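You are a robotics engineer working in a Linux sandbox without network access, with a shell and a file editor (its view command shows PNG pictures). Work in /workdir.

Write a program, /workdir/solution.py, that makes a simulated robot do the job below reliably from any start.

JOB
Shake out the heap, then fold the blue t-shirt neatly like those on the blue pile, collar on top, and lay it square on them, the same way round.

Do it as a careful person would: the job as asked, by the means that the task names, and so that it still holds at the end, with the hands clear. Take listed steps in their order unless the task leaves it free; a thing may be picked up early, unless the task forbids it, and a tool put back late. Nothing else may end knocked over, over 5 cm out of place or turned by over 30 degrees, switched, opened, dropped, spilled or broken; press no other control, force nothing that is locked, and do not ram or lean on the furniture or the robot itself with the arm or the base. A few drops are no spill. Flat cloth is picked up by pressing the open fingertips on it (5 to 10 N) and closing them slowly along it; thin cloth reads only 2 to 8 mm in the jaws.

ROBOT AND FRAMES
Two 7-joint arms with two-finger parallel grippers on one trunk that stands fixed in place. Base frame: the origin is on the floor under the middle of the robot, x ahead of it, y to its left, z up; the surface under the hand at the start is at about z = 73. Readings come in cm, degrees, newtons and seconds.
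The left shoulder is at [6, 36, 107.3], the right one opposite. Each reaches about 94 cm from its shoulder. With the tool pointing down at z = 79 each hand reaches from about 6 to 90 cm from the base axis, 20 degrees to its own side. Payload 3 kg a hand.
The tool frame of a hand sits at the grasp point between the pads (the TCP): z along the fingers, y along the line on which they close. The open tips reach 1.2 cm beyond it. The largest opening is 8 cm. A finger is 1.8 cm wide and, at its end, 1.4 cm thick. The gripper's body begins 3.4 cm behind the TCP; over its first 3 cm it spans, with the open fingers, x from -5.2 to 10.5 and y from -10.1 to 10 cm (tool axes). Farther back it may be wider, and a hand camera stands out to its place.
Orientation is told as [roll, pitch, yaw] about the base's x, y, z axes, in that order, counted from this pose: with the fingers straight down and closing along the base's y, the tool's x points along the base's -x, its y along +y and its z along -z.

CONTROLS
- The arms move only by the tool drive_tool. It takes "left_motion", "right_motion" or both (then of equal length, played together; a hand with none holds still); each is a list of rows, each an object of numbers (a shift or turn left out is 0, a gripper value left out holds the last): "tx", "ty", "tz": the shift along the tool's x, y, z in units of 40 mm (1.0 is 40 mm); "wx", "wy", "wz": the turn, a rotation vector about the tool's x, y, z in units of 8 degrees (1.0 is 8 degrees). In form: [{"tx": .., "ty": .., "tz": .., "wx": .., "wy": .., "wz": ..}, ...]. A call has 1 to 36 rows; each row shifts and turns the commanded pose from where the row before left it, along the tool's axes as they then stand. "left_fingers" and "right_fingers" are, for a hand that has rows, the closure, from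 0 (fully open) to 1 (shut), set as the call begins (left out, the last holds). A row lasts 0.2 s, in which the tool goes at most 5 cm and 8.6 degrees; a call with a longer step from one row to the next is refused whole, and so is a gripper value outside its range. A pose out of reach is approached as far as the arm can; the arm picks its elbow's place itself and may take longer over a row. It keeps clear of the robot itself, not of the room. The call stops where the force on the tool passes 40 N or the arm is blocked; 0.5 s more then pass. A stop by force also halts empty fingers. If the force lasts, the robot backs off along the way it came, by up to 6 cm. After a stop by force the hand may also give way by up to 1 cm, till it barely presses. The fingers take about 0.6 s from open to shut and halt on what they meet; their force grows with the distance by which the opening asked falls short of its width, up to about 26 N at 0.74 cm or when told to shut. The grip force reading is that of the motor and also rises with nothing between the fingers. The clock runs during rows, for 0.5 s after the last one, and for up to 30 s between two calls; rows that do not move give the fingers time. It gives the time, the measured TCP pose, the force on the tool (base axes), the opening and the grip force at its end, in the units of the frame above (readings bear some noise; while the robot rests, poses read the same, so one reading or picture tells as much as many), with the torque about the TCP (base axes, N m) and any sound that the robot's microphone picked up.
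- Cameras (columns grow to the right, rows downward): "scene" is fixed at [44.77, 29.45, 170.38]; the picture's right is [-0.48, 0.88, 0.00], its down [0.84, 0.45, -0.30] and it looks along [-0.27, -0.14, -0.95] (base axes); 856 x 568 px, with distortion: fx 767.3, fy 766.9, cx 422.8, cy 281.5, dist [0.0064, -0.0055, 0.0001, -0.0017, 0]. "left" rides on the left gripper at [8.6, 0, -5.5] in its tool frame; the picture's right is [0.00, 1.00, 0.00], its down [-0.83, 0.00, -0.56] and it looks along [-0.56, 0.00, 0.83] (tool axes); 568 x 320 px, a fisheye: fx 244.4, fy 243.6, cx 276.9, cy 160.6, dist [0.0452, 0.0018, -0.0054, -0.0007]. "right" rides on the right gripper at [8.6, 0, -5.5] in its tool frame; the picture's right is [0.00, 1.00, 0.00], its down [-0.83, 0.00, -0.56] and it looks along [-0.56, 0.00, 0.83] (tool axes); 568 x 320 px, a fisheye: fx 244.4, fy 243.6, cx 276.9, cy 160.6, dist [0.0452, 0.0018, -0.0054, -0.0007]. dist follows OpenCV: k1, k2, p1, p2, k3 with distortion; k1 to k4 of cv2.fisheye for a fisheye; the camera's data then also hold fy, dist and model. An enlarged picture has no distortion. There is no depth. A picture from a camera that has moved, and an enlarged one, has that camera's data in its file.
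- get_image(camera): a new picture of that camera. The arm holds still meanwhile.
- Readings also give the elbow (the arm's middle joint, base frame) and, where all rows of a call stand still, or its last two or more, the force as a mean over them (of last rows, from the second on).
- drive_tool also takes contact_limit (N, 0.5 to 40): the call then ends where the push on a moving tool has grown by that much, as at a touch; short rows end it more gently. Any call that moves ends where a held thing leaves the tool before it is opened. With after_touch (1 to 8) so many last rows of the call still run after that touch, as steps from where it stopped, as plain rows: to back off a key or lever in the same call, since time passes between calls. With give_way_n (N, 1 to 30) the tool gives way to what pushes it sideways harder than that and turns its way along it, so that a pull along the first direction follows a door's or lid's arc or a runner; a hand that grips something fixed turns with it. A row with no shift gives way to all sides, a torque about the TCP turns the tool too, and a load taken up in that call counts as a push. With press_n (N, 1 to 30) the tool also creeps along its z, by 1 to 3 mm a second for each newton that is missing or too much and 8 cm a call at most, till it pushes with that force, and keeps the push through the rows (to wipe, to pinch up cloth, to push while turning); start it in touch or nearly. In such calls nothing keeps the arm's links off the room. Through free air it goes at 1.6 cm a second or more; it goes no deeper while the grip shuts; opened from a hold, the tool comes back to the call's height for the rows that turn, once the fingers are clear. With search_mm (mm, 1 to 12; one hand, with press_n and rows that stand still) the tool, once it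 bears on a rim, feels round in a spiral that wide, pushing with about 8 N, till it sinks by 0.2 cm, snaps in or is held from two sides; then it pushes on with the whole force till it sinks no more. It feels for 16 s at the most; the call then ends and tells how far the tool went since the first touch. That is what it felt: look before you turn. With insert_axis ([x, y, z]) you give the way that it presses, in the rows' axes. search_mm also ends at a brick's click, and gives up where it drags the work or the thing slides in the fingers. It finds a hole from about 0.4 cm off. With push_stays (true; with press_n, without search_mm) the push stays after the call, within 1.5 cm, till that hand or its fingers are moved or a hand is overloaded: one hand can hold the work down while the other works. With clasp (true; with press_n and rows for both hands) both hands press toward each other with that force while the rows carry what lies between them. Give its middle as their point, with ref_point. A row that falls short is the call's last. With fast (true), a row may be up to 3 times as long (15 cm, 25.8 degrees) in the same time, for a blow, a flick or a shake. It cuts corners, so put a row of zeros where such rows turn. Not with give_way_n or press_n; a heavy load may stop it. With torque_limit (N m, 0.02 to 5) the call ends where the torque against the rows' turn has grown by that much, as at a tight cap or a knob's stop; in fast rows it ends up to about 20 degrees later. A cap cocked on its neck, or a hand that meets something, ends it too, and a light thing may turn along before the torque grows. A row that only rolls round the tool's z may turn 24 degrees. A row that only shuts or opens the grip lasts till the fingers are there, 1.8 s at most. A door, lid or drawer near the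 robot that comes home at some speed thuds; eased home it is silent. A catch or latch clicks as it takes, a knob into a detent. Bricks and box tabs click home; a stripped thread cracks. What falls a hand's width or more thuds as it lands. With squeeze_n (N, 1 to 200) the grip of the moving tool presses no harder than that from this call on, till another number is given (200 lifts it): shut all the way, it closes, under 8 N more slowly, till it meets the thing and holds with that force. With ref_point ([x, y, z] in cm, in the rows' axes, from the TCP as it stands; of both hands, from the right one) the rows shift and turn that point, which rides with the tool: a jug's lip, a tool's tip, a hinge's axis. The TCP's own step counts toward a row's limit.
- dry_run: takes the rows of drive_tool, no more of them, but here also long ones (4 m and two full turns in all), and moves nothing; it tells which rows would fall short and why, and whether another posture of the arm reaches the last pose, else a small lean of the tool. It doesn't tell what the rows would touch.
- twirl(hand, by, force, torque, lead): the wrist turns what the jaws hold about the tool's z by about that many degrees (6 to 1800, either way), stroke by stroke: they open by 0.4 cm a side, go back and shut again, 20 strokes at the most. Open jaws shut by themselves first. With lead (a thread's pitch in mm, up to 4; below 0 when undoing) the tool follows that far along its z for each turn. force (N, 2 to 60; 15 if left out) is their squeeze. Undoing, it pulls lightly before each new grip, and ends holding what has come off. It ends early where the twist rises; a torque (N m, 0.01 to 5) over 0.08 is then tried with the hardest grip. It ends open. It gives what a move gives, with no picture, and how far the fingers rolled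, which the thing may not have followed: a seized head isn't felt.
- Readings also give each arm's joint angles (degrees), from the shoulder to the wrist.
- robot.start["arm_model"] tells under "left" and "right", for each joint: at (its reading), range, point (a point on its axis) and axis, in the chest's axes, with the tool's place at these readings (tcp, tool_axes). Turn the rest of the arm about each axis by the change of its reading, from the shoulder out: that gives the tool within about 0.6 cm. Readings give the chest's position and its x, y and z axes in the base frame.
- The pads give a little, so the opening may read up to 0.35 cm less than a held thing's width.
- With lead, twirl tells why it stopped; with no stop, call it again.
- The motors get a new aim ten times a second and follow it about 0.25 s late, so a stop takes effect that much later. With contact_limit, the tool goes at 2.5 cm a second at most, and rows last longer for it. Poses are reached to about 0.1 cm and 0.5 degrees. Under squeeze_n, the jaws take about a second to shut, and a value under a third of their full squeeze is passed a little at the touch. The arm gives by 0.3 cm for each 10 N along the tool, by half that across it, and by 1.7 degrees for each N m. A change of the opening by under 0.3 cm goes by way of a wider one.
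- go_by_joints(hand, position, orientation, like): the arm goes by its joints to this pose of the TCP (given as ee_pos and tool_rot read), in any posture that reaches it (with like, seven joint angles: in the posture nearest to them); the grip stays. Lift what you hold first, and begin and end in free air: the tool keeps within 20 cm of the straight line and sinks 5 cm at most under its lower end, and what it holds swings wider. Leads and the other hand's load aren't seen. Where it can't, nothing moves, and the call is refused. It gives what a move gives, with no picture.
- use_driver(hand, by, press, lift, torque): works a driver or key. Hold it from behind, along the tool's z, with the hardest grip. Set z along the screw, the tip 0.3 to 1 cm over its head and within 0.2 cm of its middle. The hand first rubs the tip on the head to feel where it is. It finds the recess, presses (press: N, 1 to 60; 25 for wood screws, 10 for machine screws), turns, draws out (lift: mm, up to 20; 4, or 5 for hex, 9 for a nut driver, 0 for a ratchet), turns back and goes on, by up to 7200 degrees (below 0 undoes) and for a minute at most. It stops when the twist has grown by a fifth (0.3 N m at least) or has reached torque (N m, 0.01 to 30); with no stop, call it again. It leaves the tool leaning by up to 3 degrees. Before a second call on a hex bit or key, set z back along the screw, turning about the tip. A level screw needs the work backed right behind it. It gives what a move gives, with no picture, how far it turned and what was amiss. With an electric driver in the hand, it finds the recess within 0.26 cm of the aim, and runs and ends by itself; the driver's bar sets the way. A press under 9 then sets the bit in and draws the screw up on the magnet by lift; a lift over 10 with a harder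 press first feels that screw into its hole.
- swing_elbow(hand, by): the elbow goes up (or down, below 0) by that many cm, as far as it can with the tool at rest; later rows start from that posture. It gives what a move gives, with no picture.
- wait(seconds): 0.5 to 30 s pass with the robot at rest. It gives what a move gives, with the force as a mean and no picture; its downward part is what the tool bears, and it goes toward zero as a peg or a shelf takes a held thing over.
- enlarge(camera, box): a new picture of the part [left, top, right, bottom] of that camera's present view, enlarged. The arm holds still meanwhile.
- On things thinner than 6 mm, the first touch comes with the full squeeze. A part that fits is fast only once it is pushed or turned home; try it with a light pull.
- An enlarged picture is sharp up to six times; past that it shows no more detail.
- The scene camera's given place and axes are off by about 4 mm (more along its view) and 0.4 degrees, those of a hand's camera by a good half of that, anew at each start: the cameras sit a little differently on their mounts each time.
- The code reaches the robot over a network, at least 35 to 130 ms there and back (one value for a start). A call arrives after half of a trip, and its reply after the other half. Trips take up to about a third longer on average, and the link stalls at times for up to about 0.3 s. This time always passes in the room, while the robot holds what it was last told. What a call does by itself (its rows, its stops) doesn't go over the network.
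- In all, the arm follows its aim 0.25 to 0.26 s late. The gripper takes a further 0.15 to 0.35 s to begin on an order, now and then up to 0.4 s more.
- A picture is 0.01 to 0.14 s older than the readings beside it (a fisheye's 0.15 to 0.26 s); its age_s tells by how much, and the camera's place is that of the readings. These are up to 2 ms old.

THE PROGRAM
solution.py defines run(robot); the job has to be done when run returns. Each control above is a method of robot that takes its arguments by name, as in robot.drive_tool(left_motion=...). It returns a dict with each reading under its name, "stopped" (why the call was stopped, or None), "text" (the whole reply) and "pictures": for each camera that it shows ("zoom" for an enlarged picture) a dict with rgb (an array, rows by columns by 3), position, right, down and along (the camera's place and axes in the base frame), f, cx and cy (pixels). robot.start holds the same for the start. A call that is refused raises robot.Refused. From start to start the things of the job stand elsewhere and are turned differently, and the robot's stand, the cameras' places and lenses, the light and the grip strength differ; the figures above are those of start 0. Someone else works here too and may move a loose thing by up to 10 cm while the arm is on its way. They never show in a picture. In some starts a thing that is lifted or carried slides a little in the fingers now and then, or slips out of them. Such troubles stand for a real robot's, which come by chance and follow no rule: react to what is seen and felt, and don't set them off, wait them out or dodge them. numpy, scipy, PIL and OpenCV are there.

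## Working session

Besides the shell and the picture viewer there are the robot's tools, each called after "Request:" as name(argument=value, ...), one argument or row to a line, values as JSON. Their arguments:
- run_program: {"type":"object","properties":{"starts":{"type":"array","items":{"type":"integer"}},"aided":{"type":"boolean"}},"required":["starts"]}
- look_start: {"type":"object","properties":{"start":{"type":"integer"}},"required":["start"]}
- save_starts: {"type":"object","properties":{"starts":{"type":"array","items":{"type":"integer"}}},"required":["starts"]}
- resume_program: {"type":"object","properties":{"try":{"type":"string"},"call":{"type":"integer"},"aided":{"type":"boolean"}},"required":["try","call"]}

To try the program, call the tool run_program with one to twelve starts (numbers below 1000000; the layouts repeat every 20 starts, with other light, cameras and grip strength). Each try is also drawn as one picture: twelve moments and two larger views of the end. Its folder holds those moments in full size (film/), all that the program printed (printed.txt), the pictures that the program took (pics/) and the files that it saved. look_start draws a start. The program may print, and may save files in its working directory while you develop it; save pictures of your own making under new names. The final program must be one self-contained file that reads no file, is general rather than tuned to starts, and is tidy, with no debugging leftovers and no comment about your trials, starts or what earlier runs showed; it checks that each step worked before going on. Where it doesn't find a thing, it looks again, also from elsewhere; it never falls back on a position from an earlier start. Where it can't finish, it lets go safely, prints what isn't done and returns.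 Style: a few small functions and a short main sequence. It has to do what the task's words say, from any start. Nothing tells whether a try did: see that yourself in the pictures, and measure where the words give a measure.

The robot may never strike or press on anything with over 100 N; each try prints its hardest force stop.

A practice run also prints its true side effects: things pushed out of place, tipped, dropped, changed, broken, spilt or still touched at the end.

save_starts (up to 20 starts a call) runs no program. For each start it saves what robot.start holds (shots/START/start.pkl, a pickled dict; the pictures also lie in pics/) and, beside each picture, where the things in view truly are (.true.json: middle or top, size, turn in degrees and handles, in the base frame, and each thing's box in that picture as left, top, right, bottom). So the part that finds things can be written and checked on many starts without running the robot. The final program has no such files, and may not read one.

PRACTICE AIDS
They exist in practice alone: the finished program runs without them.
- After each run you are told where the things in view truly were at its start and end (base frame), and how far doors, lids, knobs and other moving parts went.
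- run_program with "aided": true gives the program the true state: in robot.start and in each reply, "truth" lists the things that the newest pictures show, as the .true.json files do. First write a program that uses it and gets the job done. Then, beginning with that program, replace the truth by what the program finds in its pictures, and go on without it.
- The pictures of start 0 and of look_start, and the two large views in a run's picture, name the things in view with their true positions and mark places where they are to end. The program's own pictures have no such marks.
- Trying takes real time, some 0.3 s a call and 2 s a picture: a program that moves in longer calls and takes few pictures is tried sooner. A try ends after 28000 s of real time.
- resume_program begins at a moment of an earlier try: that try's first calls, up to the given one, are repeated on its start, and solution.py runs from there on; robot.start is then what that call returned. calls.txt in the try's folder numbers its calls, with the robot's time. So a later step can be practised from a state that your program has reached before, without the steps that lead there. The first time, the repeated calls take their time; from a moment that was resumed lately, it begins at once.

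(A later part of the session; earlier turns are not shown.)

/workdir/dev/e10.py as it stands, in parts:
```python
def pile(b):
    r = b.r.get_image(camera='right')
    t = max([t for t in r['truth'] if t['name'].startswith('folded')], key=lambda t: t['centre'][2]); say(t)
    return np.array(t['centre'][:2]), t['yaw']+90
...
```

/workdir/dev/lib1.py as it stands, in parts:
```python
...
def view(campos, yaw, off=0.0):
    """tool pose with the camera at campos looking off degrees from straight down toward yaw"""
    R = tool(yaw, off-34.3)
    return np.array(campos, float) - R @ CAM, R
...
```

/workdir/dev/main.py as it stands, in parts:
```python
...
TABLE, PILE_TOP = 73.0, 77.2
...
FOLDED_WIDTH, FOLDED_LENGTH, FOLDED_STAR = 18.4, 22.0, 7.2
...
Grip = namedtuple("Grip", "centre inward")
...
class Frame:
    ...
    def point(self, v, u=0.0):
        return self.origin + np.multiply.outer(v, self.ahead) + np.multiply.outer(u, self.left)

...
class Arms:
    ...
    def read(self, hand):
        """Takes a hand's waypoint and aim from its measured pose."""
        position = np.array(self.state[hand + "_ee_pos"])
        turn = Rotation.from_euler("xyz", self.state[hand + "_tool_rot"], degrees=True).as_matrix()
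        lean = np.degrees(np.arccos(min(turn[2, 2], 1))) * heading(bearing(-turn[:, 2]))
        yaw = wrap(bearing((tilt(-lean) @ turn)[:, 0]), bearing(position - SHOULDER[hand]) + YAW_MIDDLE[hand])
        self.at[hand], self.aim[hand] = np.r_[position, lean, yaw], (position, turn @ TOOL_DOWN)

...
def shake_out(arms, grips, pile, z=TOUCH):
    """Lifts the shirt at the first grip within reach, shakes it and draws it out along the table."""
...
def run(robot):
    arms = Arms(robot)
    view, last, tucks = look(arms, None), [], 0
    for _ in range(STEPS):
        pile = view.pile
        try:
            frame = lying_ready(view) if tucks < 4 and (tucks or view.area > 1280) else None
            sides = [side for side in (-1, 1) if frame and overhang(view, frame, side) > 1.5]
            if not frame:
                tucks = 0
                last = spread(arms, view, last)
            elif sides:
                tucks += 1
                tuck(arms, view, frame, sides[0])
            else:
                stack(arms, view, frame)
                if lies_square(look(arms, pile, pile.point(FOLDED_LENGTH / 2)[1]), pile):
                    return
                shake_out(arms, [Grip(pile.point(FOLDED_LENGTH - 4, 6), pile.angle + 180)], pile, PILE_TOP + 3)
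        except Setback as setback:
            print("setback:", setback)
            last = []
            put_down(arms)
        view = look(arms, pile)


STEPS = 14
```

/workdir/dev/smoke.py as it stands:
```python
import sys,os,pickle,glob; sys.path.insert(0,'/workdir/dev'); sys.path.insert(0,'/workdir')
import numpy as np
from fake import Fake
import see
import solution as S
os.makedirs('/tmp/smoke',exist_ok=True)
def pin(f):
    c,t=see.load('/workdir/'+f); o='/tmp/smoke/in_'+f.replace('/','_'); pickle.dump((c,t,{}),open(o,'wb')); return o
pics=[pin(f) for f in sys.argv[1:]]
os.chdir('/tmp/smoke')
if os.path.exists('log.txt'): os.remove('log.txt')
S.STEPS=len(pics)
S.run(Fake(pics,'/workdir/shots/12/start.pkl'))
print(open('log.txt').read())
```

View /workdir/dev/t.png

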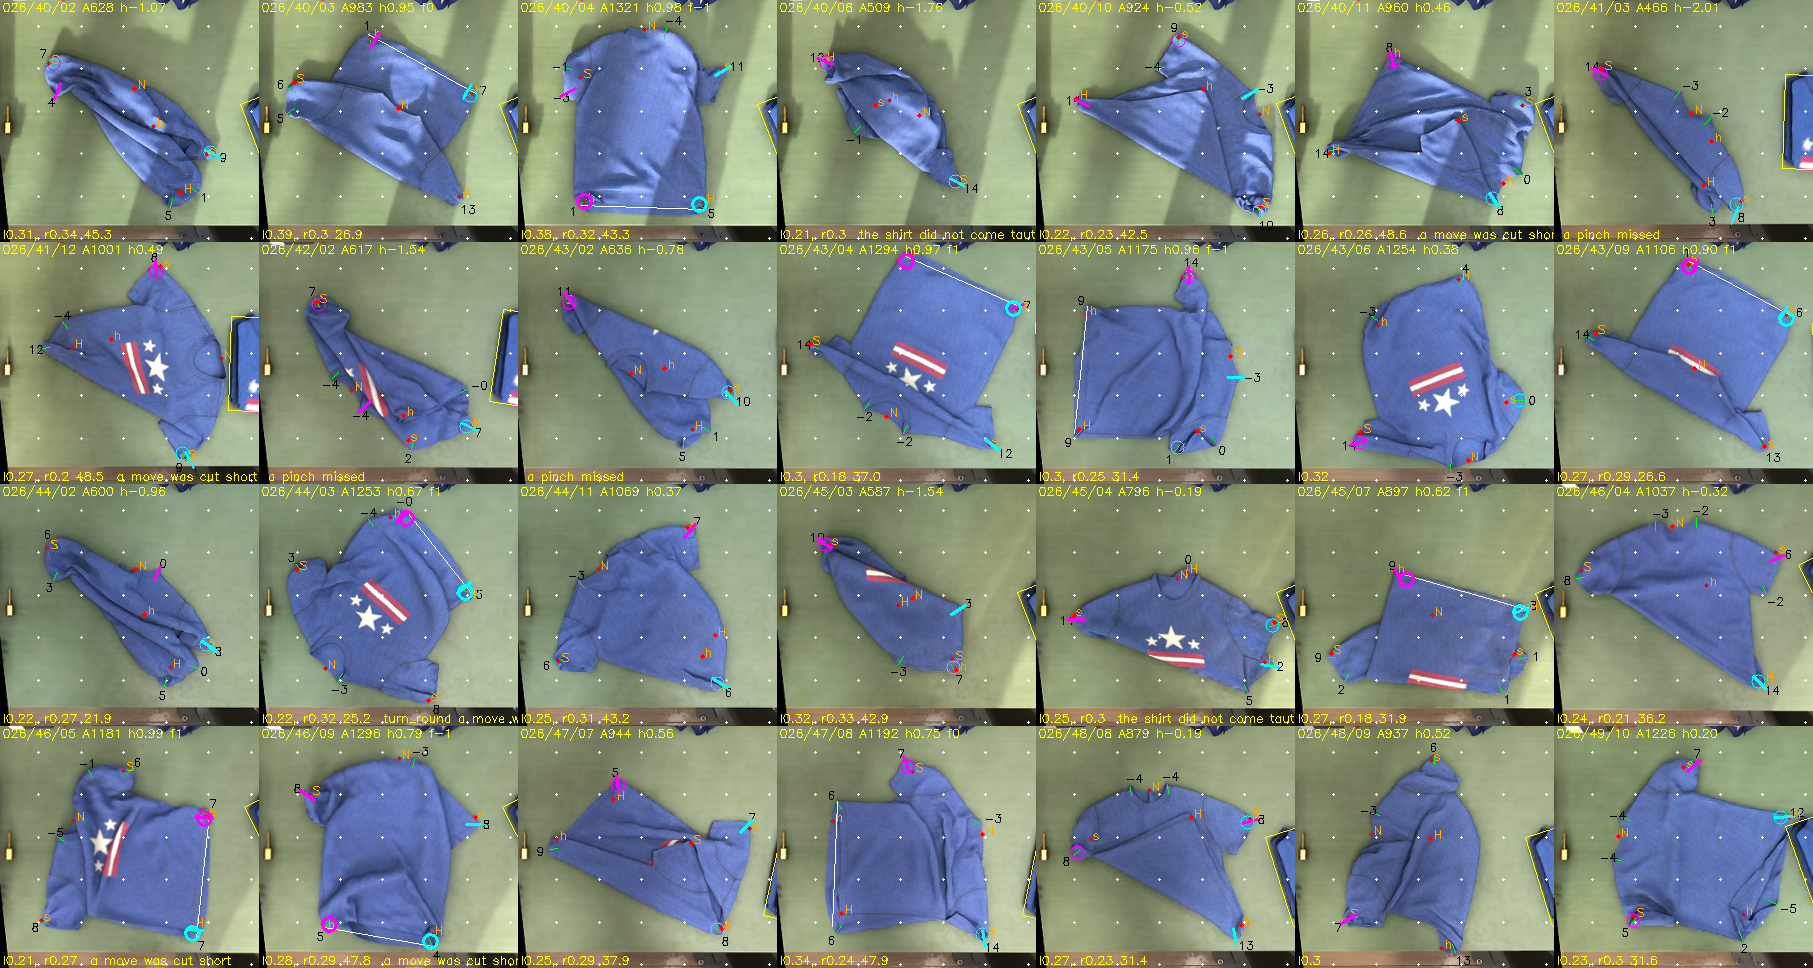

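```bash
cd /workdir; sed -i 's/^STEPS = 14/STEPS = 16/' dev/main.py; cat dev/main.py dev/dbg.py > solution.py; sed -i 's/^S.STEPS=.*/S.STEPS=len(pics)-2/' dev/smoke.py; python dev/smoke.py runs/025_start20/p01_left.pkl runs/026_start40/p02_left.pkl runs/026_start40/p06_left.pkl runs/026_start46/p05_left.pkl runs/026_start45/p12_left.pkl runs/026_start45/p13_left.pkl runs/023_start12/p07_left.pkl runs/023_start12/p10_left.pkl runs/023_start12/p10_left.pkl 2>&1 | sed 's/F\[[^]]*\]//g' | grep -v "\[look\]\|release<\|pinch<" | cut -c1-200 | tail -120
```

```text
>> spread 90
>> shake_out 
>> pinch {'l': [34.4, 36.1, -30.3]}
<< pinched {'l': 0.4}
#9 [shake_out<spread] 0r 15.6s |l [46.0,32.0,127.0] [0,0,-38]  w0.4 
#10 [shake<shake_out] 0r 17.8s |l [46.0,32.0,127.0] [0,0,-38]  w0.4 
#11 [shake_out<spread] 0r 23.0s |l [61.0,57.0,76.0] [0,0,-38]  w0.4 
>> spread 45
>> lift_by 
>> pinch {'l': [61.3, 56.4, -45.0], 'r': [40.2, 19.5, 161.3]}
<< pinched {'l': 0.4, 'r': 0.4}
#21 [lift_by<spread] 0r 37.8s |l [54.2,59.2,121.0] [0,0,-21]  w0.4 |r [49.8,16.8,121.0] [0,0,-175]  w0.4 
#22 [lift_by<spread] 0r 39.8s |l [54.5,62.0,121.0] [0,0,-21]  w0.4 |r [49.5,14.0,121.0] [0,0,-175]  w0.4 
#23 [lift_by<spread] 0r 40.6s |l [54.5,61.6,121.0] [0,0,-21]  w0.4 |r [49.5,14.4,121.0] [0,0,-175]  w0.4 
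<< span 47.4
#24 [shake<spread] 0r 42.8s |l [54.5,61.6,121.0] [0,0,-21]  w0.4 |r [49.5,14.4,121.0] [0,0,-175]  w0.4 
#25 [spread] 0r 44.2s |l [73.3,59.4,119.0] [0,0,-21]  w0.4 |r [68.3,12.2,119.0] [-9,14,-176]  w0.4 
#26 [spread] 0r 48.4s |l [33.1,59.9,75.4] [0,0,-21]  w0.4 |r [28.9,20.1,75.4] [0,0,-175]  w0.4 
>> spread 45
>> lift_by 
>> pinch {'l': [30.9, 56.6, 37.6], 'r': [27.3, 28.4, 127.6]}
<< pinched {'l': 0.4, 'r': 0.4}
#38 [lift_by<spread] 0r 67.2s |l [53.5,52.1,121.0] [0,0,39]  w0.4 |r [50.5,23.9,121.0] [-9,-2,129]  w0.4 
#39 [lift_by<spread] 0r 70.6s |l [54.2,59.0,121.0] [0,0,39]  w0.4 |r [49.8,17.0,121.0] [0,0,129]  w0.4 
#40 [lift_by<spread] 0r 71.4s |l [54.2,58.5,121.0] [0,0,39]  w0.4 |r [49.8,17.5,121.0] [0,0,129]  w0.4 
<< span 41.3
>> turn_round 
#41 [turn_round<spread] 0r 77.8s |l [23.4,22.8,75.4] [0,0,130]  w0.4 |r [64.6,19.2,75.4] [0,6,-140]  w0.4 
#45 [look<turn_round] 0r 83.8s |r [52.0,-18.0,100.0] [0,0,75]  w2.2 
#46 [look<turn_round] 0r 86.8s |l [53.4,32.0,124.5] [0,24,0]  w2.2 
#47 [look<turn_round] 0r 87.6s |l [53.4,32.0,124.5] [0,24,0]  w8.0 |r [52.0,-18.0,100.0] [0,0,75]  w8.0 
#48 [look<turn_round] PIC 4 87.6s 0.78 77.3
>> lift_by 
>> pinch {'l': [55.5, 21.2, -139.6], 'r': [27.3, 23.5, 130.4]}
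<< pinched {'l': 0.4, 'r': 0.4}
#53 [lift_by<turn_round] 0r 98.8s |l [53.5,52.1,121.0] [0,0,-51]  w0.4 |r [50.5,23.9,121.0] [-2,9,-141]  w0.4 
#54 [lift_by<turn_round] 0r 102.2s |l [54.2,59.0,121.0] [0,0,-51]  w0.4 |r [49.8,17.0,121.0] [0,0,-141]  w0.4 
#55 [lift_by<turn_round] 0r 103.0s |l [54.2,58.5,121.0] [0,0,-51]  w0.4 |r [49.8,17.5,121.0] [0,0,-141]  w0.4 
<< span 41.2
#56 [shake<spread] 0r 105.2s |l [54.2,58.5,121.0] [0,0,-51]  w0.4 |r [49.8,17.5,121.0] [0,0,-141]  w0.4 
#57 [spread] 0r 106.6s |l [72.9,56.3,119.0] [0,0,-51]  w0.4 |r [68.6,15.3,119.0] [0,22,-141]  w0.4 
#58 [spread] 0r 110.6s |l [33.1,59.9,75.4] [0,0,-51]  w0.4 |r [28.9,20.1,75.4] [0,0,-141]  w0.4 
>> tuck -1
>> pinch {'l': [67.2, 27.2, -3.7], 'r': [29.4, 29.7, 176.3]}
<< pinched {'l': 0.4, 'r': 0.4}
#70 [tuck] 0r 128.2s |l [67.8,32.3,88.5] [20,0,-2]  w0.4 |r [29.2,33.7,88.5] [-20,0,178]  w0.4 
#71 [tuck] 0r 130.4s |l [67.3,17.8,75.7] [0,0,-2]  w0.4 |r [28.7,19.2,75.7] [0,0,178]  w0.4 
>> tuck 1
>> pinch {'l': [67.6, 34.3, -1.2], 'r': [29.4, 35.0, 178.8]}
<< pinched {'l': 0.4, 'r': 0.4}
#83 [tuck] 0r 148.4s |l [67.7,20.3,88.5] [-20,0,-1]  w0.4 |r [28.7,21.1,88.5] [20,0,179]  w0.4 
#84 [tuck] 0r 150.6s |l [68.0,34.8,75.7] [0,0,-1]  w0.4 |r [29.0,35.5,75.7] [0,0,179]  w0.4 
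>> stack (1.0, 6.0, 7.0)
>> pinch {'l': [45.7, 36.4, -93.2], 'r': [44.8, 19.6, 86.8]}
<< pinched {'l': 0.4, 'r': 0.4}
#104 [stack] 1r 178.4s |l [61.2,10.9,99.2] [0,0,-87]  w0.4 |r [62.2,-5.9,99.2] [0,0,93]  w0.4 
#105 [stack] 1r 181.0s |l [40.9,9.7,79.4] [28,0,-87]  w0.4 |r [41.9,-7.1,79.4] [-28,0,93]  w0.4 
>> lies_square 
<< square False
>> shake_out 
>> pinch {'l': [56.4, 8.2, -86.8]}
<< pinched {'l': 0.4}
#117 [shake_out] 1r 200.0s |l [46.0,32.0,127.0] [0,0,-38]  w0.4 
#118 [shake<shake_out] 1r 202.2s |l [46.0,32.0,127.0] [0,0,-38]  w0.4 
#119 [shake_out] 1r 207.4s |l [61.0,57.0,76.0] [0,0,-38]  w0.4 
>> spread 90
>> shake_out 
>> pinch {'l': [60.7, -12.1, -82.2]}
<< pinched {'l': 0.4}
#129 [shake_out<spread] 1r 223.6s |l [46.0,32.0,127.0] [0,0,-38]  w0.4 
#130 [shake<shake_out] 1r 225.8s |l [46.0,32.0,127.0] [0,0,-38]  w0.4 
#131 [shake_out<spread] 1r 231.0s |l [61.0,57.0,76.0] [0,0,-38]  w0.4 
```

```bash
cd /workdir; python - <<'E'
s=open('dev/main.py').read()
a='''                shake_out(arms, [Grip(pile.point(FOLDED_LENGTH - 4, 6), pile.angle + 180)], pile, PILE_TOP + 3)
'''
assert a in s; s=s.replace(a,'')
a='''            if not frame:
                tucks = 0
'''
assert a in s; s=s.replace(a,'''            if view.area < 150:
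                shake_out(arms, [Grip(pile.point(FOLDED_LENGTH - 5, 6), pile.angle + 180)], pile, PILE_TOP + 3)
                last = []
            elif not frame:
                tucks = 0
''')
open('dev/main.py','w').write(s)
E
cat dev/main.py dev/dbg.py > solution.py; python dev/smoke.py runs/023_start12/p07_left.pkl runs/023_start12/p10_left.pkl runs/023_start12/p10_left.pkl runs/023_start12/p10_left.pkl 2>&1 | tail -3 | cut -c1-150
```

```text
#32 [look] 0r 60.0s |l [53.4,32.0,124.5] [0,24,0] F[0.1,0.3,-0.3] w8.0 |r [52.0,-18.0,100.0] [0,0,75] F[0.1,-0.1,-0.6] w8.0 
#33 [look] PIC 3 60.0s 0.35 80.1
```

Request:
run_program(
  starts=[52,53,54,55,56,57,58,59,60,61,62,63],
  aided=true,
)

```text
start 52: the program ran to its end; ended at 535 s after 269 calls; force stops 0; side effects: none; picture: runs/027_start52/film.png
truly, at the start (base frame, cm): blue t-shirt middle [35.4, 28.7, 76.3], its own corners (two of the hem, then the upper outer ends) [[27.4, 27.8, 73.1], [34.5, 28.9, 73.1], [40.2, 18.8, 73.1], [29.8, 35.9, 73.1]], the middle of its top edge [43.9, 26.3, 73.5], 19% lying open; folded blue t-shirt middle [50.6, 1.3, 76.1], turned -88.0 degrees; folded blue t-shirt middle [51.6, 1.8, 74.0], turned -90.0 degrees; brass hasp pin middle [48.1, 67.0, 73.9], turned -90.0 degrees
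truly, at the end (base frame, cm): blue t-shirt middle [47.0, 39.2, 73.5], its own corners (two of the hem, then the upper outer ends) [[35.7, 52.7, 75.7], [34.4, 26.8, 74.6], [55.5, 19.0, 73.2], [61.7, 55.2, 75.2]], the middle of its top edge [65.6, 36.2, 73.3], 80% lying open; folded blue t-shirt middle [50.6, 1.2, 76.1], turned -88.0 degrees; folded blue t-shirt middle [51.6, 1.8, 74.0], turned -90.0 degrees
truly, parts that move: cedar case lid turns from 0 (shut) to 100 (open) degrees: 100 at the start, 100 to 100 on the way, 100 at the end
setback: a move was cut short

start 53: the program ran to its end; ended at 563 s after 286 calls; force stops 0; side effects: none; picture: runs/027_start53/film.png
truly, at the start (base frame, cm): blue t-shirt middle [35.4, 28.7, 76.3], its own corners (two of the hem, then the upper outer ends) [[27.4, 27.8, 73.1], [34.5, 28.9, 73.1], [40.2, 18.8, 73.1], [29.8, 35.9, 73.1]], the middle of its top edge [43.9, 26.3, 73.5], 19% lying open; folded blue t-shirt middle [47.9, 1.9, 76.1], turned -97.0 degrees; folded blue t-shirt middle [48.8, 1.5, 74.0], turned -100.0 degrees; brass hasp pin middle [48.1, 67.0, 73.9], turned -90.0 degrees; cedar flag case middle [46.0, 81.8, 75.5], turned -90.0 degrees
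truly, at the end (base frame, cm): blue t-shirt middle [49.1, 40.1, 73.5], its own corners (two of the hem, then the upper outer ends) [[34.2, 54.0, 75.7], [28.4, 26.9, 74.6], [62.1, 23.8, 74.8], [57.5, 54.5, 73.1]], the middle of its top edge [68.6, 39.1, 73.2], 85% lying open; folded blue t-shirt middle [47.9, 1.9, 76.1], turned -97.0 degrees; folded blue t-shirt middle [48.8, 1.5, 74.0], turned -100.0 degrees
truly, parts that move: cedar case lid turns from 0 (shut) to 100 (open) degrees: 100 at the start, 100 to 100 on the way, 100 at the end

start 54: the program ran to its end; ended at 550 s after 266 calls; force stops 0; side effects: none; picture: runs/027_start54/film.png
truly, at the start (base frame, cm): blue t-shirt middle [35.0, 28.0, 76.5], its own corners (two of the hem, then the upper outer ends) [[35.7, 32.2, 73.1], [37.7, 27.1, 73.2], [35.7, 17.0, 73.2], [29.3, 31.8, 73.1]], the middle of its top edge [35.2, 26.0, 79.5], 18% lying open; folded blue t-shirt middle [51.4, 0.5, 76.1], turned -87.0 degrees; folded blue t-shirt middle [52.5, 1.1, 74.0], turned -90.0 degrees; brass hasp pin middle [48.1, 67.0, 73.9], turned -90.0 degrees
truly, at the end (base frame, cm): blue t-shirt middle [40.3, 36.4, 73.8], its own corners (two of the hem, then the upper outer ends) [[31.0, 60.5, 75.6], [57.7, 51.4, 74.0], [52.2, 17.4, 73.7], [40.8, 33.5, 73.1]], the middle of its top edge [28.4, 19.4, 74.1], 67% lying open; folded blue t-shirt middle [51.4, 0.5, 76.1], turned -87.0 degrees; folded blue t-shirt middle [52.5, 1.1, 74.0], turned -90.0 degrees
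truly, parts that move: cedar case lid turns from 0 (shut) to 100 (open) degrees: 100 at the start, 100 to 100 on the way, 100 at the end

start 55: the program ran to its end; ended at 522 s after 277 calls; force stops 1, the hardest at 40 N; side effects: none; picture: runs/027_start55/film.png
truly, at the start (base frame, cm): blue t-shirt middle [35.0, 26.0, 76.5], its own corners (two of the hem, then the upper outer ends) [[34.3, 21.8, 73.1], [32.3, 26.9, 73.2], [34.3, 37.0, 73.2], [40.7, 22.2, 73.1]], the middle of its top edge [34.7, 28.0, 79.5], 18% lying open; folded blue t-shirt middle [40.8, -0.3, 76.1], turned -97.0 degrees; folded blue t-shirt middle [41.8, -0.7, 74.0], turned -100.0 degrees; brass hasp pin middle [48.1, 67.0, 73.9], turned -90.0 degrees
truly, at the end (base frame, cm): blue t-shirt middle [48.3, 40.7, 73.5], its own corners (two of the hem, then the upper outer ends) [[28.3, 26.0, 75.5], [33.6, 54.0, 74.6], [61.1, 58.2, 74.2], [58.2, 19.8, 73.1]], the middle of its top edge [68.0, 42.2, 73.2], 83% lying open; folded blue t-shirt middle [40.8, -0.3, 76.1], turned -97.0 degrees; folded blue t-shirt middle [41.8, -0.7, 74.0], turned -100.0 degrees
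truly, parts that move: cedar case lid turns from 0 (shut) to 100 (open) degrees: 100 at the start, 100 to 100 on the way, 100 at the end
setback: the shaking was cut short

start 56: the program ran to its end; ended at 537 s after 267 calls; force stops 0; side effects: none; picture: runs/027_start56/film.png
truly, at the start (base frame, cm): blue t-shirt middle [35.0, 28.1, 76.5], its own corners (two of the hem, then the upper outer ends) [[35.7, 32.2, 73.1], [37.6, 27.1, 73.2], [35.7, 17.0, 73.2], [29.2, 31.9, 73.1]], the middle of its top edge [35.2, 26.0, 79.5], 18% lying open; brass hasp pin middle [48.1, 67.0, 73.9], turned -90.0 degrees; folded blue t-shirt middle [42.3, -3.2, 76.1], turned -94.0 degrees; folded blue t-shirt middle [43.3, -3.3, 74.0], turned -97.0 degrees
truly, at the end (base frame, cm): blue t-shirt middle [48.3, 39.2, 73.5], its own corners (two of the hem, then the upper outer ends) [[32.3, 54.8, 75.0], [30.8, 25.9, 75.2], [56.8, 21.6, 73.1], [57.1, 58.3, 73.7]], the middle of its top edge [67.3, 37.0, 73.2], 87% lying open; folded blue t-shirt middle [42.3, -3.2, 76.1], turned -94.0 degrees; folded blue t-shirt middle [43.3, -3.3, 74.0], turned -97.0 degrees
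truly, parts that move: cedar case lid turns from 0 (shut) to 100 (open) degrees: 100 at the start, 100 to 100 on the way, 100 at the end

start 57: the program ran to its end; ended at 553 s after 267 calls; force stops 0; side effects: none; picture: runs/027_start57/film.png
truly, at the start (base frame, cm): blue t-shirt middle [35.0, 26.0, 76.5], its own corners (two of the hem, then the upper outer ends) [[34.3, 21.8, 73.1], [32.3, 26.9, 73.2], [34.3, 37.0, 73.2], [40.7, 22.2, 73.1]], the middle of its top edge [34.7, 28.0, 79.5], 18% lying open; folded blue t-shirt middle [46.1, 3.4, 76.1], turned -64.0 degrees; folded blue t-shirt middle [46.8, 4.0, 74.0], turned -66.0 degrees; brass hasp pin middle [48.1, 67.0, 73.9], turned -90.0 degrees; blue star banner middle [82.9, 24.9, 75.1], its own corners [[81.7, 33.5, 73.1], [74.0, 24.7, 73.9], [91.1, 19.5, 73.1], [81.6, 32.8, 74.2]], 25% lying open
truly, at the end (base frame, cm): blue t-shirt middle [46.4, 40.3, 73.8], its own corners (two of the hem, then the upper outer ends) [[28.0, 23.9, 73.4], [52.1, 20.8, 73.3], [64.1, 41.4, 73.1], [32.6, 57.2, 73.5]], the middle of its top edge [52.4, 53.8, 73.2], 76% lying open; folded blue t-shirt middle [46.1, 3.4, 76.1], turned -64.0 degrees; folded blue t-shirt middle [46.8, 4.0, 74.0], turned -66.0 degrees
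truly, parts that move: cedar case lid turns from 0 (shut) to 100 (open) degrees: 100 at the start, 100 to 100 on the way, 100 at the end
setback: a move was cut short

start 58: the program ran to its end; ended at 560 s after 276 calls; force stops 0; side effects: none; picture: runs/027_start58/film.png
truly, at the start (base frame, cm): blue t-shirt middle [35.0, 26.0, 76.5], its own corners (two of the hem, then the upper outer ends) [[34.3, 21.8, 73.1], [32.3, 26.9, 73.2], [34.3, 37.0, 73.2], [40.7, 22.2, 73.1]], the middle of its top edge [34.8, 28.0, 79.5], 18% lying open; folded blue t-shirt middle [44.4, 3.5, 76.1], turned -69.0 degrees; folded blue t-shirt middle [45.2, 4.4, 74.0], turned -71.0 degrees; brass hasp pin middle [48.1, 67.0, 73.9], turned -90.0 degrees; cedar flag case middle [46.0, 81.8, 75.5], turned -90.0 degrees
truly, at the end (base frame, cm): blue t-shirt middle [41.5, 41.0, 74.0], its own corners (two of the hem, then the upper outer ends) [[33.5, 61.1, 73.7], [46.0, 43.2, 73.1], [25.7, 24.3, 74.4], [60.0, 50.6, 74.1]], the middle of its top edge [48.2, 27.5, 73.2], 53% lying open; folded blue t-shirt middle [44.4, 3.5, 76.1], turned -69.0 degrees; folded blue t-shirt middle [45.2, 4.4, 74.0], turned -71.0 degrees
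truly, parts that move: cedar case lid turns from 0 (shut) to 100 (open) degrees: 100 at the start, 100 to 100 on the way, 100 at the end

start 59: the program ran to its end; ended at 529 s after 262 calls; force stops 0; side effects: none; picture: runs/027_start59/film.png
truly, at the start (base frame, cm): blue t-shirt middle [35.0, 28.0, 76.5], its own corners (two of the hem, then the upper outer ends) [[35.7, 32.2, 73.1], [37.7, 27.1, 73.2], [35.7, 17.0, 73.2], [29.3, 31.8, 73.1]], the middle of its top edge [35.2, 26.0, 79.5], 18% lying open; folded blue t-shirt middle [51.2, -1.5, 76.1], turned -110.0 degrees; folded blue t-shirt middle [52.1, -1.3, 74.0], turned -112.0 degrees; brass hasp pin middle [48.1, 67.0, 73.9], turned -90.0 degrees; cedar flag case middle [46.0, 81.8, 75.5], turned -90.0 degrees; cedar case lid middle [45.9, 99.4, 91.3], turned to 100.0 degrees (shut 0.0, open 100.0)
truly, at the end (base frame, cm): blue t-shirt middle [50.2, 28.6, 73.5], its own corners (two of the hem, then the upper outer ends) [[28.6, 42.4, 73.2], [29.5, 20.5, 73.5], [59.7, 26.2, 73.3], [62.6, 49.0, 73.1]], the middle of its top edge [69.4, 23.6, 73.2], 77% lying open; folded blue t-shirt middle [51.2, -1.5, 76.1], turned -110.0 degrees; folded blue t-shirt middle [52.1, -1.3, 74.0], turned -112.0 degrees
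truly, parts that move: cedar case lid turns from 0 (shut) to 100 (open) degrees: 100 at the start, 100 to 100 on the way, 100 at the end

start 60: the program ran to its end; ended at 529 s after 267 calls; force stops 0; side effects: none; picture: runs/027_start60/film.png
truly, at the start (base frame, cm): blue t-shirt middle [35.0, 26.0, 76.5], its own corners (two of the hem, then the upper outer ends) [[34.3, 21.8, 73.1], [32.3, 26.9, 73.2], [34.3, 37.0, 73.2], [40.7, 22.2, 73.1]], the middle of its top edge [34.7, 28.0, 79.5], 18% lying open; folded blue t-shirt middle [45.0, -0.3, 76.1], turned -70.0 degrees; folded blue t-shirt middle [45.8, 0.6, 74.0], turned -73.0 degrees; brass hasp pin middle [48.1, 67.0, 73.9], turned -90.0 degrees; cedar flag case middle [46.0, 81.8, 75.5], turned -90.0 degrees
truly, at the end (base frame, cm): blue t-shirt middle [38.9, 38.0, 73.9], its own corners (two of the hem, then the upper outer ends) [[59.1, 50.2, 73.2], [55.1, 22.1, 73.6], [26.6, 18.6, 75.8], [35.4, 61.7, 74.3]], the middle of its top edge [39.0, 36.8, 73.6], 65% lying open; folded blue t-shirt middle [45.0, -0.3, 76.1], turned -70.0 degrees; folded blue t-shirt middle [45.8, 0.6, 74.0], turned -73.0 degrees
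truly, parts that move: cedar case lid turns from 0 (shut) to 100 (open) degrees: 100 at the start, 100 to 100 on the way, 100 at the end

start 61: the program ran to its end; ended at 549 s after 277 calls; force stops 0; side effects: none; picture: runs/027_start61/film.png
truly, at the start (base frame, cm): blue t-shirt middle [35.0, 28.1, 76.5], its own corners (two of the hem, then the upper outer ends) [[35.7, 32.2, 73.1], [37.6, 27.1, 73.2], [35.7, 17.0, 73.2], [29.2, 31.8, 73.1]], the middle of its top edge [35.2, 26.0, 79.5], 18% lying open; folded blue t-shirt middle [47.2, 5.3, 76.1], turned -93.0 degrees; folded blue t-shirt middle [48.2, 5.3, 74.0], turned -96.0 degrees; brass hasp pin middle [48.1, 67.0, 73.9], turned -90.0 degrees; cedar flag case middle [46.0, 81.8, 75.5], turned -90.0 degrees
truly, at the end (base frame, cm): blue t-shirt middle [40.4, 39.6, 74.1], its own corners (two of the hem, then the upper outer ends) [[26.8, 20.9, 74.3], [48.7, 35.0, 74.2], [32.4, 61.3, 73.4], [54.5, 26.5, 73.1]], the middle of its top edge [49.7, 50.6, 73.3], 46% lying open; folded blue t-shirt middle [47.2, 5.3, 76.1], turned -93.0 degrees; folded blue t-shirt middle [48.2, 5.3, 74.0], turned -96.0 degrees
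truly, parts that move: cedar case lid turns from 0 (shut) to 100 (open) degrees: 100 at the start, 100 to 100 on the way, 100 at the end

start 62: the program ran to its end; ended at 565 s after 271 calls; force stops 0; side effects: none; picture: runs/027_start62/film.png
truly, at the start (base frame, cm): blue t-shirt middle [35.0, 28.0, 76.5], its own corners (two of the hem, then the upper outer ends) [[35.7, 32.2, 73.1], [37.7, 27.1, 73.2], [35.7, 17.0, 73.2], [29.3, 31.8, 73.1]], the middle of its top edge [35.2, 26.0, 79.5], 18% lying open; folded blue t-shirt middle [48.4, 3.7, 76.1], turned -99.0 degrees; folded blue t-shirt middle [49.4, 3.4, 74.0], turned -102.0 degrees; brass hasp pin middle [48.1, 67.0, 73.9], turned -90.0 degrees
truly, at the end (base frame, cm): blue t-shirt middle [46.9, 40.1, 73.6], its own corners (two of the hem, then the upper outer ends) [[30.0, 26.1, 74.6], [33.6, 54.8, 74.1], [59.7, 60.1, 73.9], [54.8, 17.6, 73.7]], the middle of its top edge [66.5, 39.6, 73.2], 83% lying open; folded blue t-shirt middle [48.4, 3.7, 76.1], turned -99.0 degrees; folded blue t-shirt middle [49.4, 3.4, 74.0], turned -102.0 degrees
truly, parts that move: cedar case lid turns from 0 (shut) to 100 (open) degrees: 100 at the start, 100 to 100 on the way, 100 at the end

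start 63: the program ran to its end; ended at 551 s after 277 calls; force stops 0; side effects: none; picture: runs/027_start63/film.png
truly, at the start (base frame, cm): blue t-shirt middle [35.0, 26.0, 76.5], its own corners (two of the hem, then the upper outer ends) [[34.3, 21.8, 73.1], [32.3, 26.9, 73.2], [34.3, 37.0, 73.2], [40.7, 22.2, 73.1]], the middle of its top edge [34.8, 28.0, 79.5], 18% lying open; folded blue t-shirt middle [46.9, -1.6, 76.1], turned -88.0 degrees; folded blue t-shirt middle [47.9, -1.2, 74.0], turned -91.0 degrees
truly, at the end (base frame, cm): blue t-shirt middle [37.1, 38.6, 73.6], its own corners (two of the hem, then the upper outer ends) [[52.3, 19.3, 73.2], [54.5, 47.3, 73.7], [34.2, 58.6, 75.0], [30.6, 18.5, 73.2]], the middle of its top edge [40.2, 42.0, 73.6], 63% lying open; folded blue t-shirt middle [46.9, -1.6, 76.1], turned -88.0 degrees; folded blue t-shirt middle [47.9, -1.2, 74.0], turned -91.0 degrees
truly, parts that move: cedar case lid turns from 0 (shut) to 100 (open) degrees: 100 at the start, 100 to 100 on the way, 100 at the end
```

```bash
cd /workdir; cat > dev/sum.py <<'E'
import sys,re,glob
for d in sorted(glob.glob(f'runs/{sys.argv[1]}_start*'),key=lambda d:int(d.split('start')[1])):
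    out=[]
    for l in open(d+'/log.txt'):
        if m:=re.search(r'PIC (\d+) \S+ ?(\S*)',l): out.append(f'{m[1]}:{m[2][1:]}')
        elif m:=re.match(r'>> (shake_out|turn_round|tuck|stack)',l): out.append({'shake_out':'one','turn_round':'TURN','tuck':'T','stack':'STACK'}[m[1]])
        elif m:=re.match(r'<< span (\d+)',l): out.append('s'+m[1])
        elif m:=re.match(r'<< square (\w+)',l): out.append('='+m[1])
        elif l.startswith('>> put_down'): out.append('!!')
    print(d.split('start')[1],' '.join(out))
E
python dev/sum.py 027; tail -2 runs/027_start62/log.txt | cut -c1-100;  python dev/see.py 7 0.85 runs/027_start52/p*.pkl runs/027_start53/p0*.pkl 2>/dev/null
```

```text
52 1:.19 one 2:.4 s47 3:.65 s28 TURN !! 4:.31 s37 5:.7 s47 6:.47 s40 7:.47 s41 8:.35 s36 9:.29 one 10:.47 s45 11:.63 s29 12:.79 s46 13:.61 s27 14:.76 s29 15:.8 s28 16:.8 s28 17:.8
53 1:.19 one 2:.41 s47 3:.6 s26 TURN 4:.47 s25 5:.88 s42 6:.63 s25 7:.76 s29 8:.82 s27 9:.81 s28 10:.84 s28 11:.82 s28 12:.84 s27 13:.85 s27 14:.83 s27 15:.84 s27 16:.84 s28 17:.86 s29 18:.85
54 1:.18 one 2:.37 s49 3:.48 s47 4:.36 s48 5:.35 s33 6:.71 s46 7:.55 s33 8:.79 s32 9:.86 s48 10:.49 s42 11:.39 s47 12:.34 s45 13:.31 s42 14:.35 s48 15:.25 one 16:.33 s44 17:.67
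55 1:.18 one !! 2:.16 one 3:.4 s45 4:.5 s49 5:.52 s48 6:.59 s28 7:.83 s46 8:.61 s28 9:.76 s46 10:.61 s28 11:.76 s45 12:.62 s28 13:.83 s43 14:.64 s27 15:.79 s44 16:.63 s28 17:.83
56 1:.18 one 2:.37 s46 3:.5 s28 4:.62 s29 5:.68 s28 6:.76 s48 7:.46 s32 8:.61 s46 9:.54 s43 10:.35 s44 11:.36 one 12:.37 s48 13:.51 s47 14:.61 s26 15:.77 s27 16:.85 s27 17:.87
57 1:.18 one 2:.43 s46 3:.54 s26 4:.78 s27 TURN !! 5:.35 s45 6:.45 s43 7:.49 s25 8:.71 s34 9:.73 s27 10:.82 s30 11:.86 T 12:.68 s47 13:.59 s47 14:.41 s35 15:.82 s51 16:.52 s34 17:.76
58 1:.18 one 2:.46 s45 3:.56 s28 4:.81 s46 5:.61 s47 6:.56 s29 7:.81 s47 8:.54 s29 9:.75 s47 10:.55 s27 11:.77 s46 12:.58 s41 13:.47 s46 14:.32 s43 15:.27 one 16:.42 s49 17:.53
59 1:.18 one 2:.34 s48 3:.51 s46 4:.37 s45 5:.29 one 6:.4 s51 7:.62 s46 8:.6 s27 9:.8 s27 10:.83 s28 11:.85 s28 12:.87 s28 13:.9 s29 14:.9 s30 15:.9 s27 16:.92 T 17:.77
60 1:.18 one 2:.43 s47 3:.7 s34 4:.76 s50 5:.67 s45 6:.52 s51 7:.36 s46 8:.29 s29 9:.7 s27 10:.75 s29 11:.81 s29 12:.83 s30 13:.84 s28 14:.86 T 15:.7 s31 16:.76 s45 17:.65
61 1:.18 one 2:.41 s43 3:.57 s34 4:.54 s43 5:.59 s29 6:.83 s49 7:.59 s45 8:.6 s28 9:.78 s45 10:.62 s28 11:.8 s47 12:.62 s33 13:.77 s50 14:.45 s31 15:.64 s29 16:.67 s49 17:.46
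62 1:.18 one 2:.39 s48 3:.43 s45 4:.37 s32 5:.62 s49 6:.49 s44 7:.36 s49 8:.33 s38 9:.3 s48 10:.31 s33 11:.62 s32 12:.74 s34 13:.78 s48 14:.53 s30 15:.65 s46 16:.59 s28 17:.83
63 1:.18 one 2:.41 s50 3:.51 s42 4:.65 s49 5:.44 s45 6:.38 s43 7:.35 s48 8:.37 s34 9:.66 s47 10:.55 s47 11:.56 s28 12:.82 s43 13:.65 s27 14:.79 s44 15:.59 s28 16:.81 s41 17:.63
#267 [release<spread] 4336r 557.0s |l [30.3,54.8,90.3] [0,0,-51] F[0.4,0.4,-1.0] w2.23 |r [27.6,26.4
#271 [look] PIC 17 564.6s 0.83 76.2
```

View /workdir/dev/t.png

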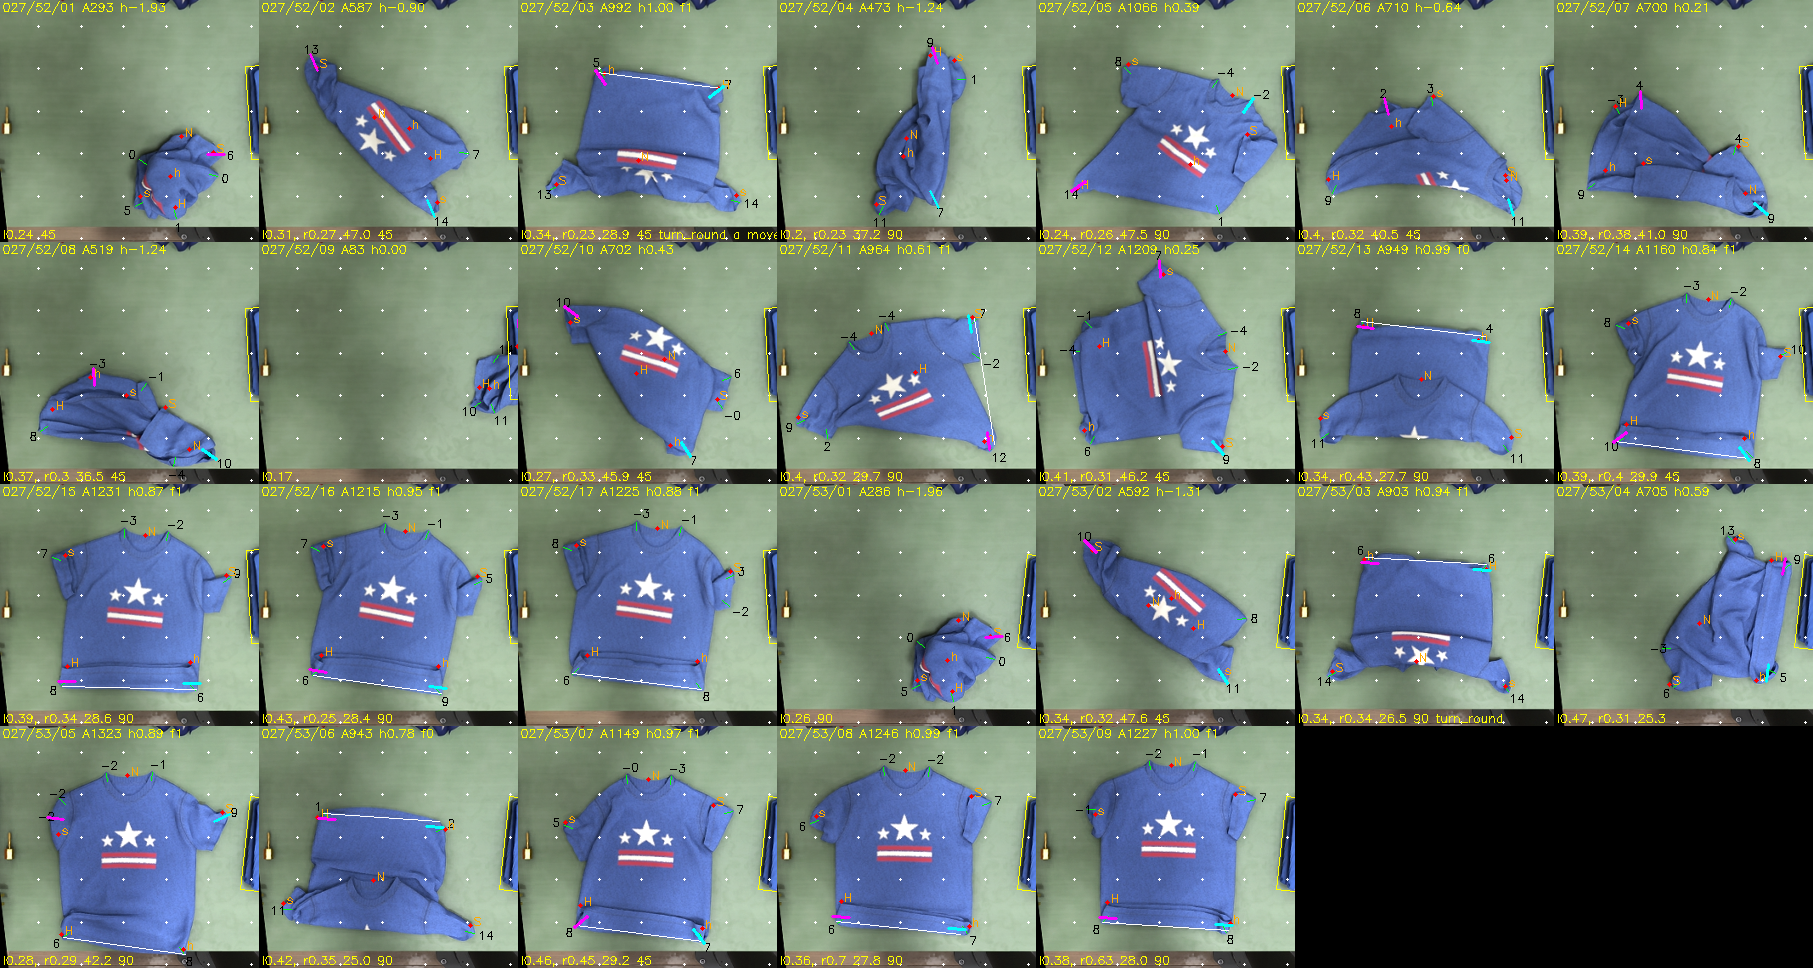

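```bash
cd /workdir; grep -h "turn_round<spread\] .*\(stopped\|out of reach\)" runs/027_start*/log.txt | cut -c1-420; echo; grep -h "shake.*stopped" runs/027_start*/log.txt | cut -c1-300; echo; grep -h "dry/" runs/027_start5[58]/log.txt | cut -c1-200 | head -24; echo;  grep -h "dry/" runs/027_start*/log.txt | sed 's/[0-9.]\+/N/g' | cut -c1-150| sort | uniq -c | sort -rn | head -20; python dev/see.py 7 0.85 runs/027_start54/p*.pkl runs/027_start62/p0[2-9]*.pkl runs/027_start62/p1[0-2]*.pkl 2>/dev/null
```

```text
#41 [turn_round<spread] 800r 82.5s |l [31.4,34.5,90.4] [0,0,40] F[1.6,-0.3,-0.1] w0.36 |r [60.2,31.1,88.7] [-20,-4,131] F[-2.4,-0.4,0.4] w0.24 left hand out of reach, approached as far as the arm can: row 15 (row 15: joint 2, 4 at its end (1 is at the shoulder); short by 1.8 cm and 0.0 degrees)
#58 [turn_round<spread] 1008r 120.8s |l [31.8,35.6,87.1] [0,0,-50] F[2.4,-0.5,-0.1] w0.29 |r [58.8,32.6,85.4] [-5,22,-142] F[-2.2,-0.1,0.9] w0.32 left hand out of reach, approached as far as the arm can: row 17 (row 17: joint 4 at its end (1 is at the shoulder); short by 2.0 cm and 0.0 degrees)

#10 [shake<shake_out] 209r 20.0s |l [45.6,31.6,117.8] [-1,0,-38] F[0.3,-0.1,-0.3] w0.24 stopped in row 8 (left hand): the force on the tool passed its limit at 40 N (the readings are from after the stop); the commanded pose is now the measured one

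#98 [lift_by<spread] dry/16 left hand would fall short: row 15, 16 (row 15: joint 2, 4 at its end (1 is at the shoulder); short by 9.7 cm and 0.0 degrees; another posture of the 
#99 [lift_by<spread] dry/16 left hand would fall short: row 15, 16 (row 15: joint 2, 4 at its end (1 is at the shoulder); short by 9.7 cm and 0.0 degrees; another posture of the 
#134 [lift_by<spread] dry/16 left hand would fall short: row 15, 16 (row 15: joint 2, 4 at its end (1 is at the shoulder); short by 9.7 cm and 0.0 degrees; another posture of the 
#135 [lift_by<spread] dry/16 left hand would fall short: row 15 (row 15: joint 2, 4 at its end (1 is at the shoulder); short by 8.7 cm and 0.0 degrees; another posture of the arm 
#170 [lift_by<spread] dry/16 left hand would fall short: row 15, 16 (row 15: joint 2, 4 at its end (1 is at the shoulder); short by 10.4 cm and 0.0 degrees; another posture of the
#171 [lift_by<spread] dry/16 left hand would fall short: row 15, 16 (row 15: joint 2, 4 at its end (1 is at the shoulder); short by 10.4 cm and 0.0 degrees; another posture of the
#206 [lift_by<spread] dry/16 left hand would fall short: row 15 (row 15: joint 2, 4 at its end (1 is at the shoulder); short by 7.6 cm and 0.0 degrees; another posture of the arm 
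#207 [lift_by<spread] dry/16 left hand would fall short: row 15 (row 15: joint 2, 4 at its end (1 is at the shoulder); short by 7.9 cm and 0.0 degrees; another posture of the arm 
#242 [lift_by<spread] dry/16 left hand would fall short: row 15, 16 (row 15: joint 2, 4 at its end (1 is at the shoulder); short by 9.7 cm and 0.0 degrees; another posture of the 
#243 [lift_by<spread] dry/16 left hand would fall short: row 15, 16 (row 15: joint 2, 4 at its end (1 is at the shoulder); short by 9.5 cm and 0.0 degrees; another posture of the 
#51 [lift_by<spread] dry/16 left hand would fall short: row 15, 16 (row 15: joint 2, 4 at its end (1 is at the shoulder); short by 7.8 cm and 0.0 degrees; another posture of the 
#52 [lift_by<spread] dry/16 left hand would fall short: row 15 (row 15: joint 2, 4 at its end (1 is at the shoulder); short by 7.8 cm and 0.0 degrees; another posture of the arm 
#104 [lift_by<spread] dry/16 left hand would fall short: row 15, 16 (row 15: joint 2, 4 at its end (1 is at the shoulder); short by 11.3 cm and 0.0 degrees; another posture of the
#105 [lift_by<spread] dry/16 left hand would fall short: row 15, 16 (row 15: joint 2, 4 at its end (1 is at the shoulder); short by 11.4 cm and 0.0 degrees; another posture of the
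#140 [lift_by<spread] dry/16 left hand would fall short: row 15 (row 15: joint 2, 4 at its end (1 is at the shoulder); short by 8.6 cm and 0.0 degrees; another posture of the arm 
#141 [lift_by<spread] dry/16 left hand would fall short: row 15 (row 15: joint 2, 4 at its end (1 is at the shoulder); short by 8.6 cm and 0.0 degrees; another posture of the arm 
#176 [lift_by<spread] dry/16 left hand would fall short: row 15 (row 15: joint 4 at its end (1 is at the shoulder); short by 5.8 cm and 0.0 degrees; another posture of the arm rea
#177 [lift_by<spread] dry/16 left hand would fall short: row 15 (row 15: joint 4 at its end (1 is at the shoulder); short by 5.8 cm and 0.0 degrees; another posture of the arm rea
#195 [lift_by<spread] dry/19 left hand would fall short: row 8 (row 8: the arm would meet the other arm; short by 5.8 cm and 14.0 degrees; another posture of the arm reaches the l
#196 [lift_by<spread] dry/19 left hand would fall short: row 7 (row 7: the arm would meet the other arm; short by 0.6 cm and 1.0 degrees; another posture of the arm reaches the la

     16 #N [lift_by<spread] dry/N left hand would fall short: row N (row N: joint N, N at its end (N is at the shoulder); short by N cm and N degrees; another
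     12 #N [lift_by<spread] dry/N left hand would fall short: row N, N (row N: joint N, N at its end (N is at the shoulder); short by N cm and N degrees; anot
      3 #N [lift_by<spread] dry/N left hand would fall short: row N (row N: the arm would meet the other arm; short by N cm and N degrees; another posture of 
      2 #N [lift_by<spread] dry/N left hand would fall short: row N (row N: joint N at its end (N is at the shoulder); short by N cm and N degrees; another po
```

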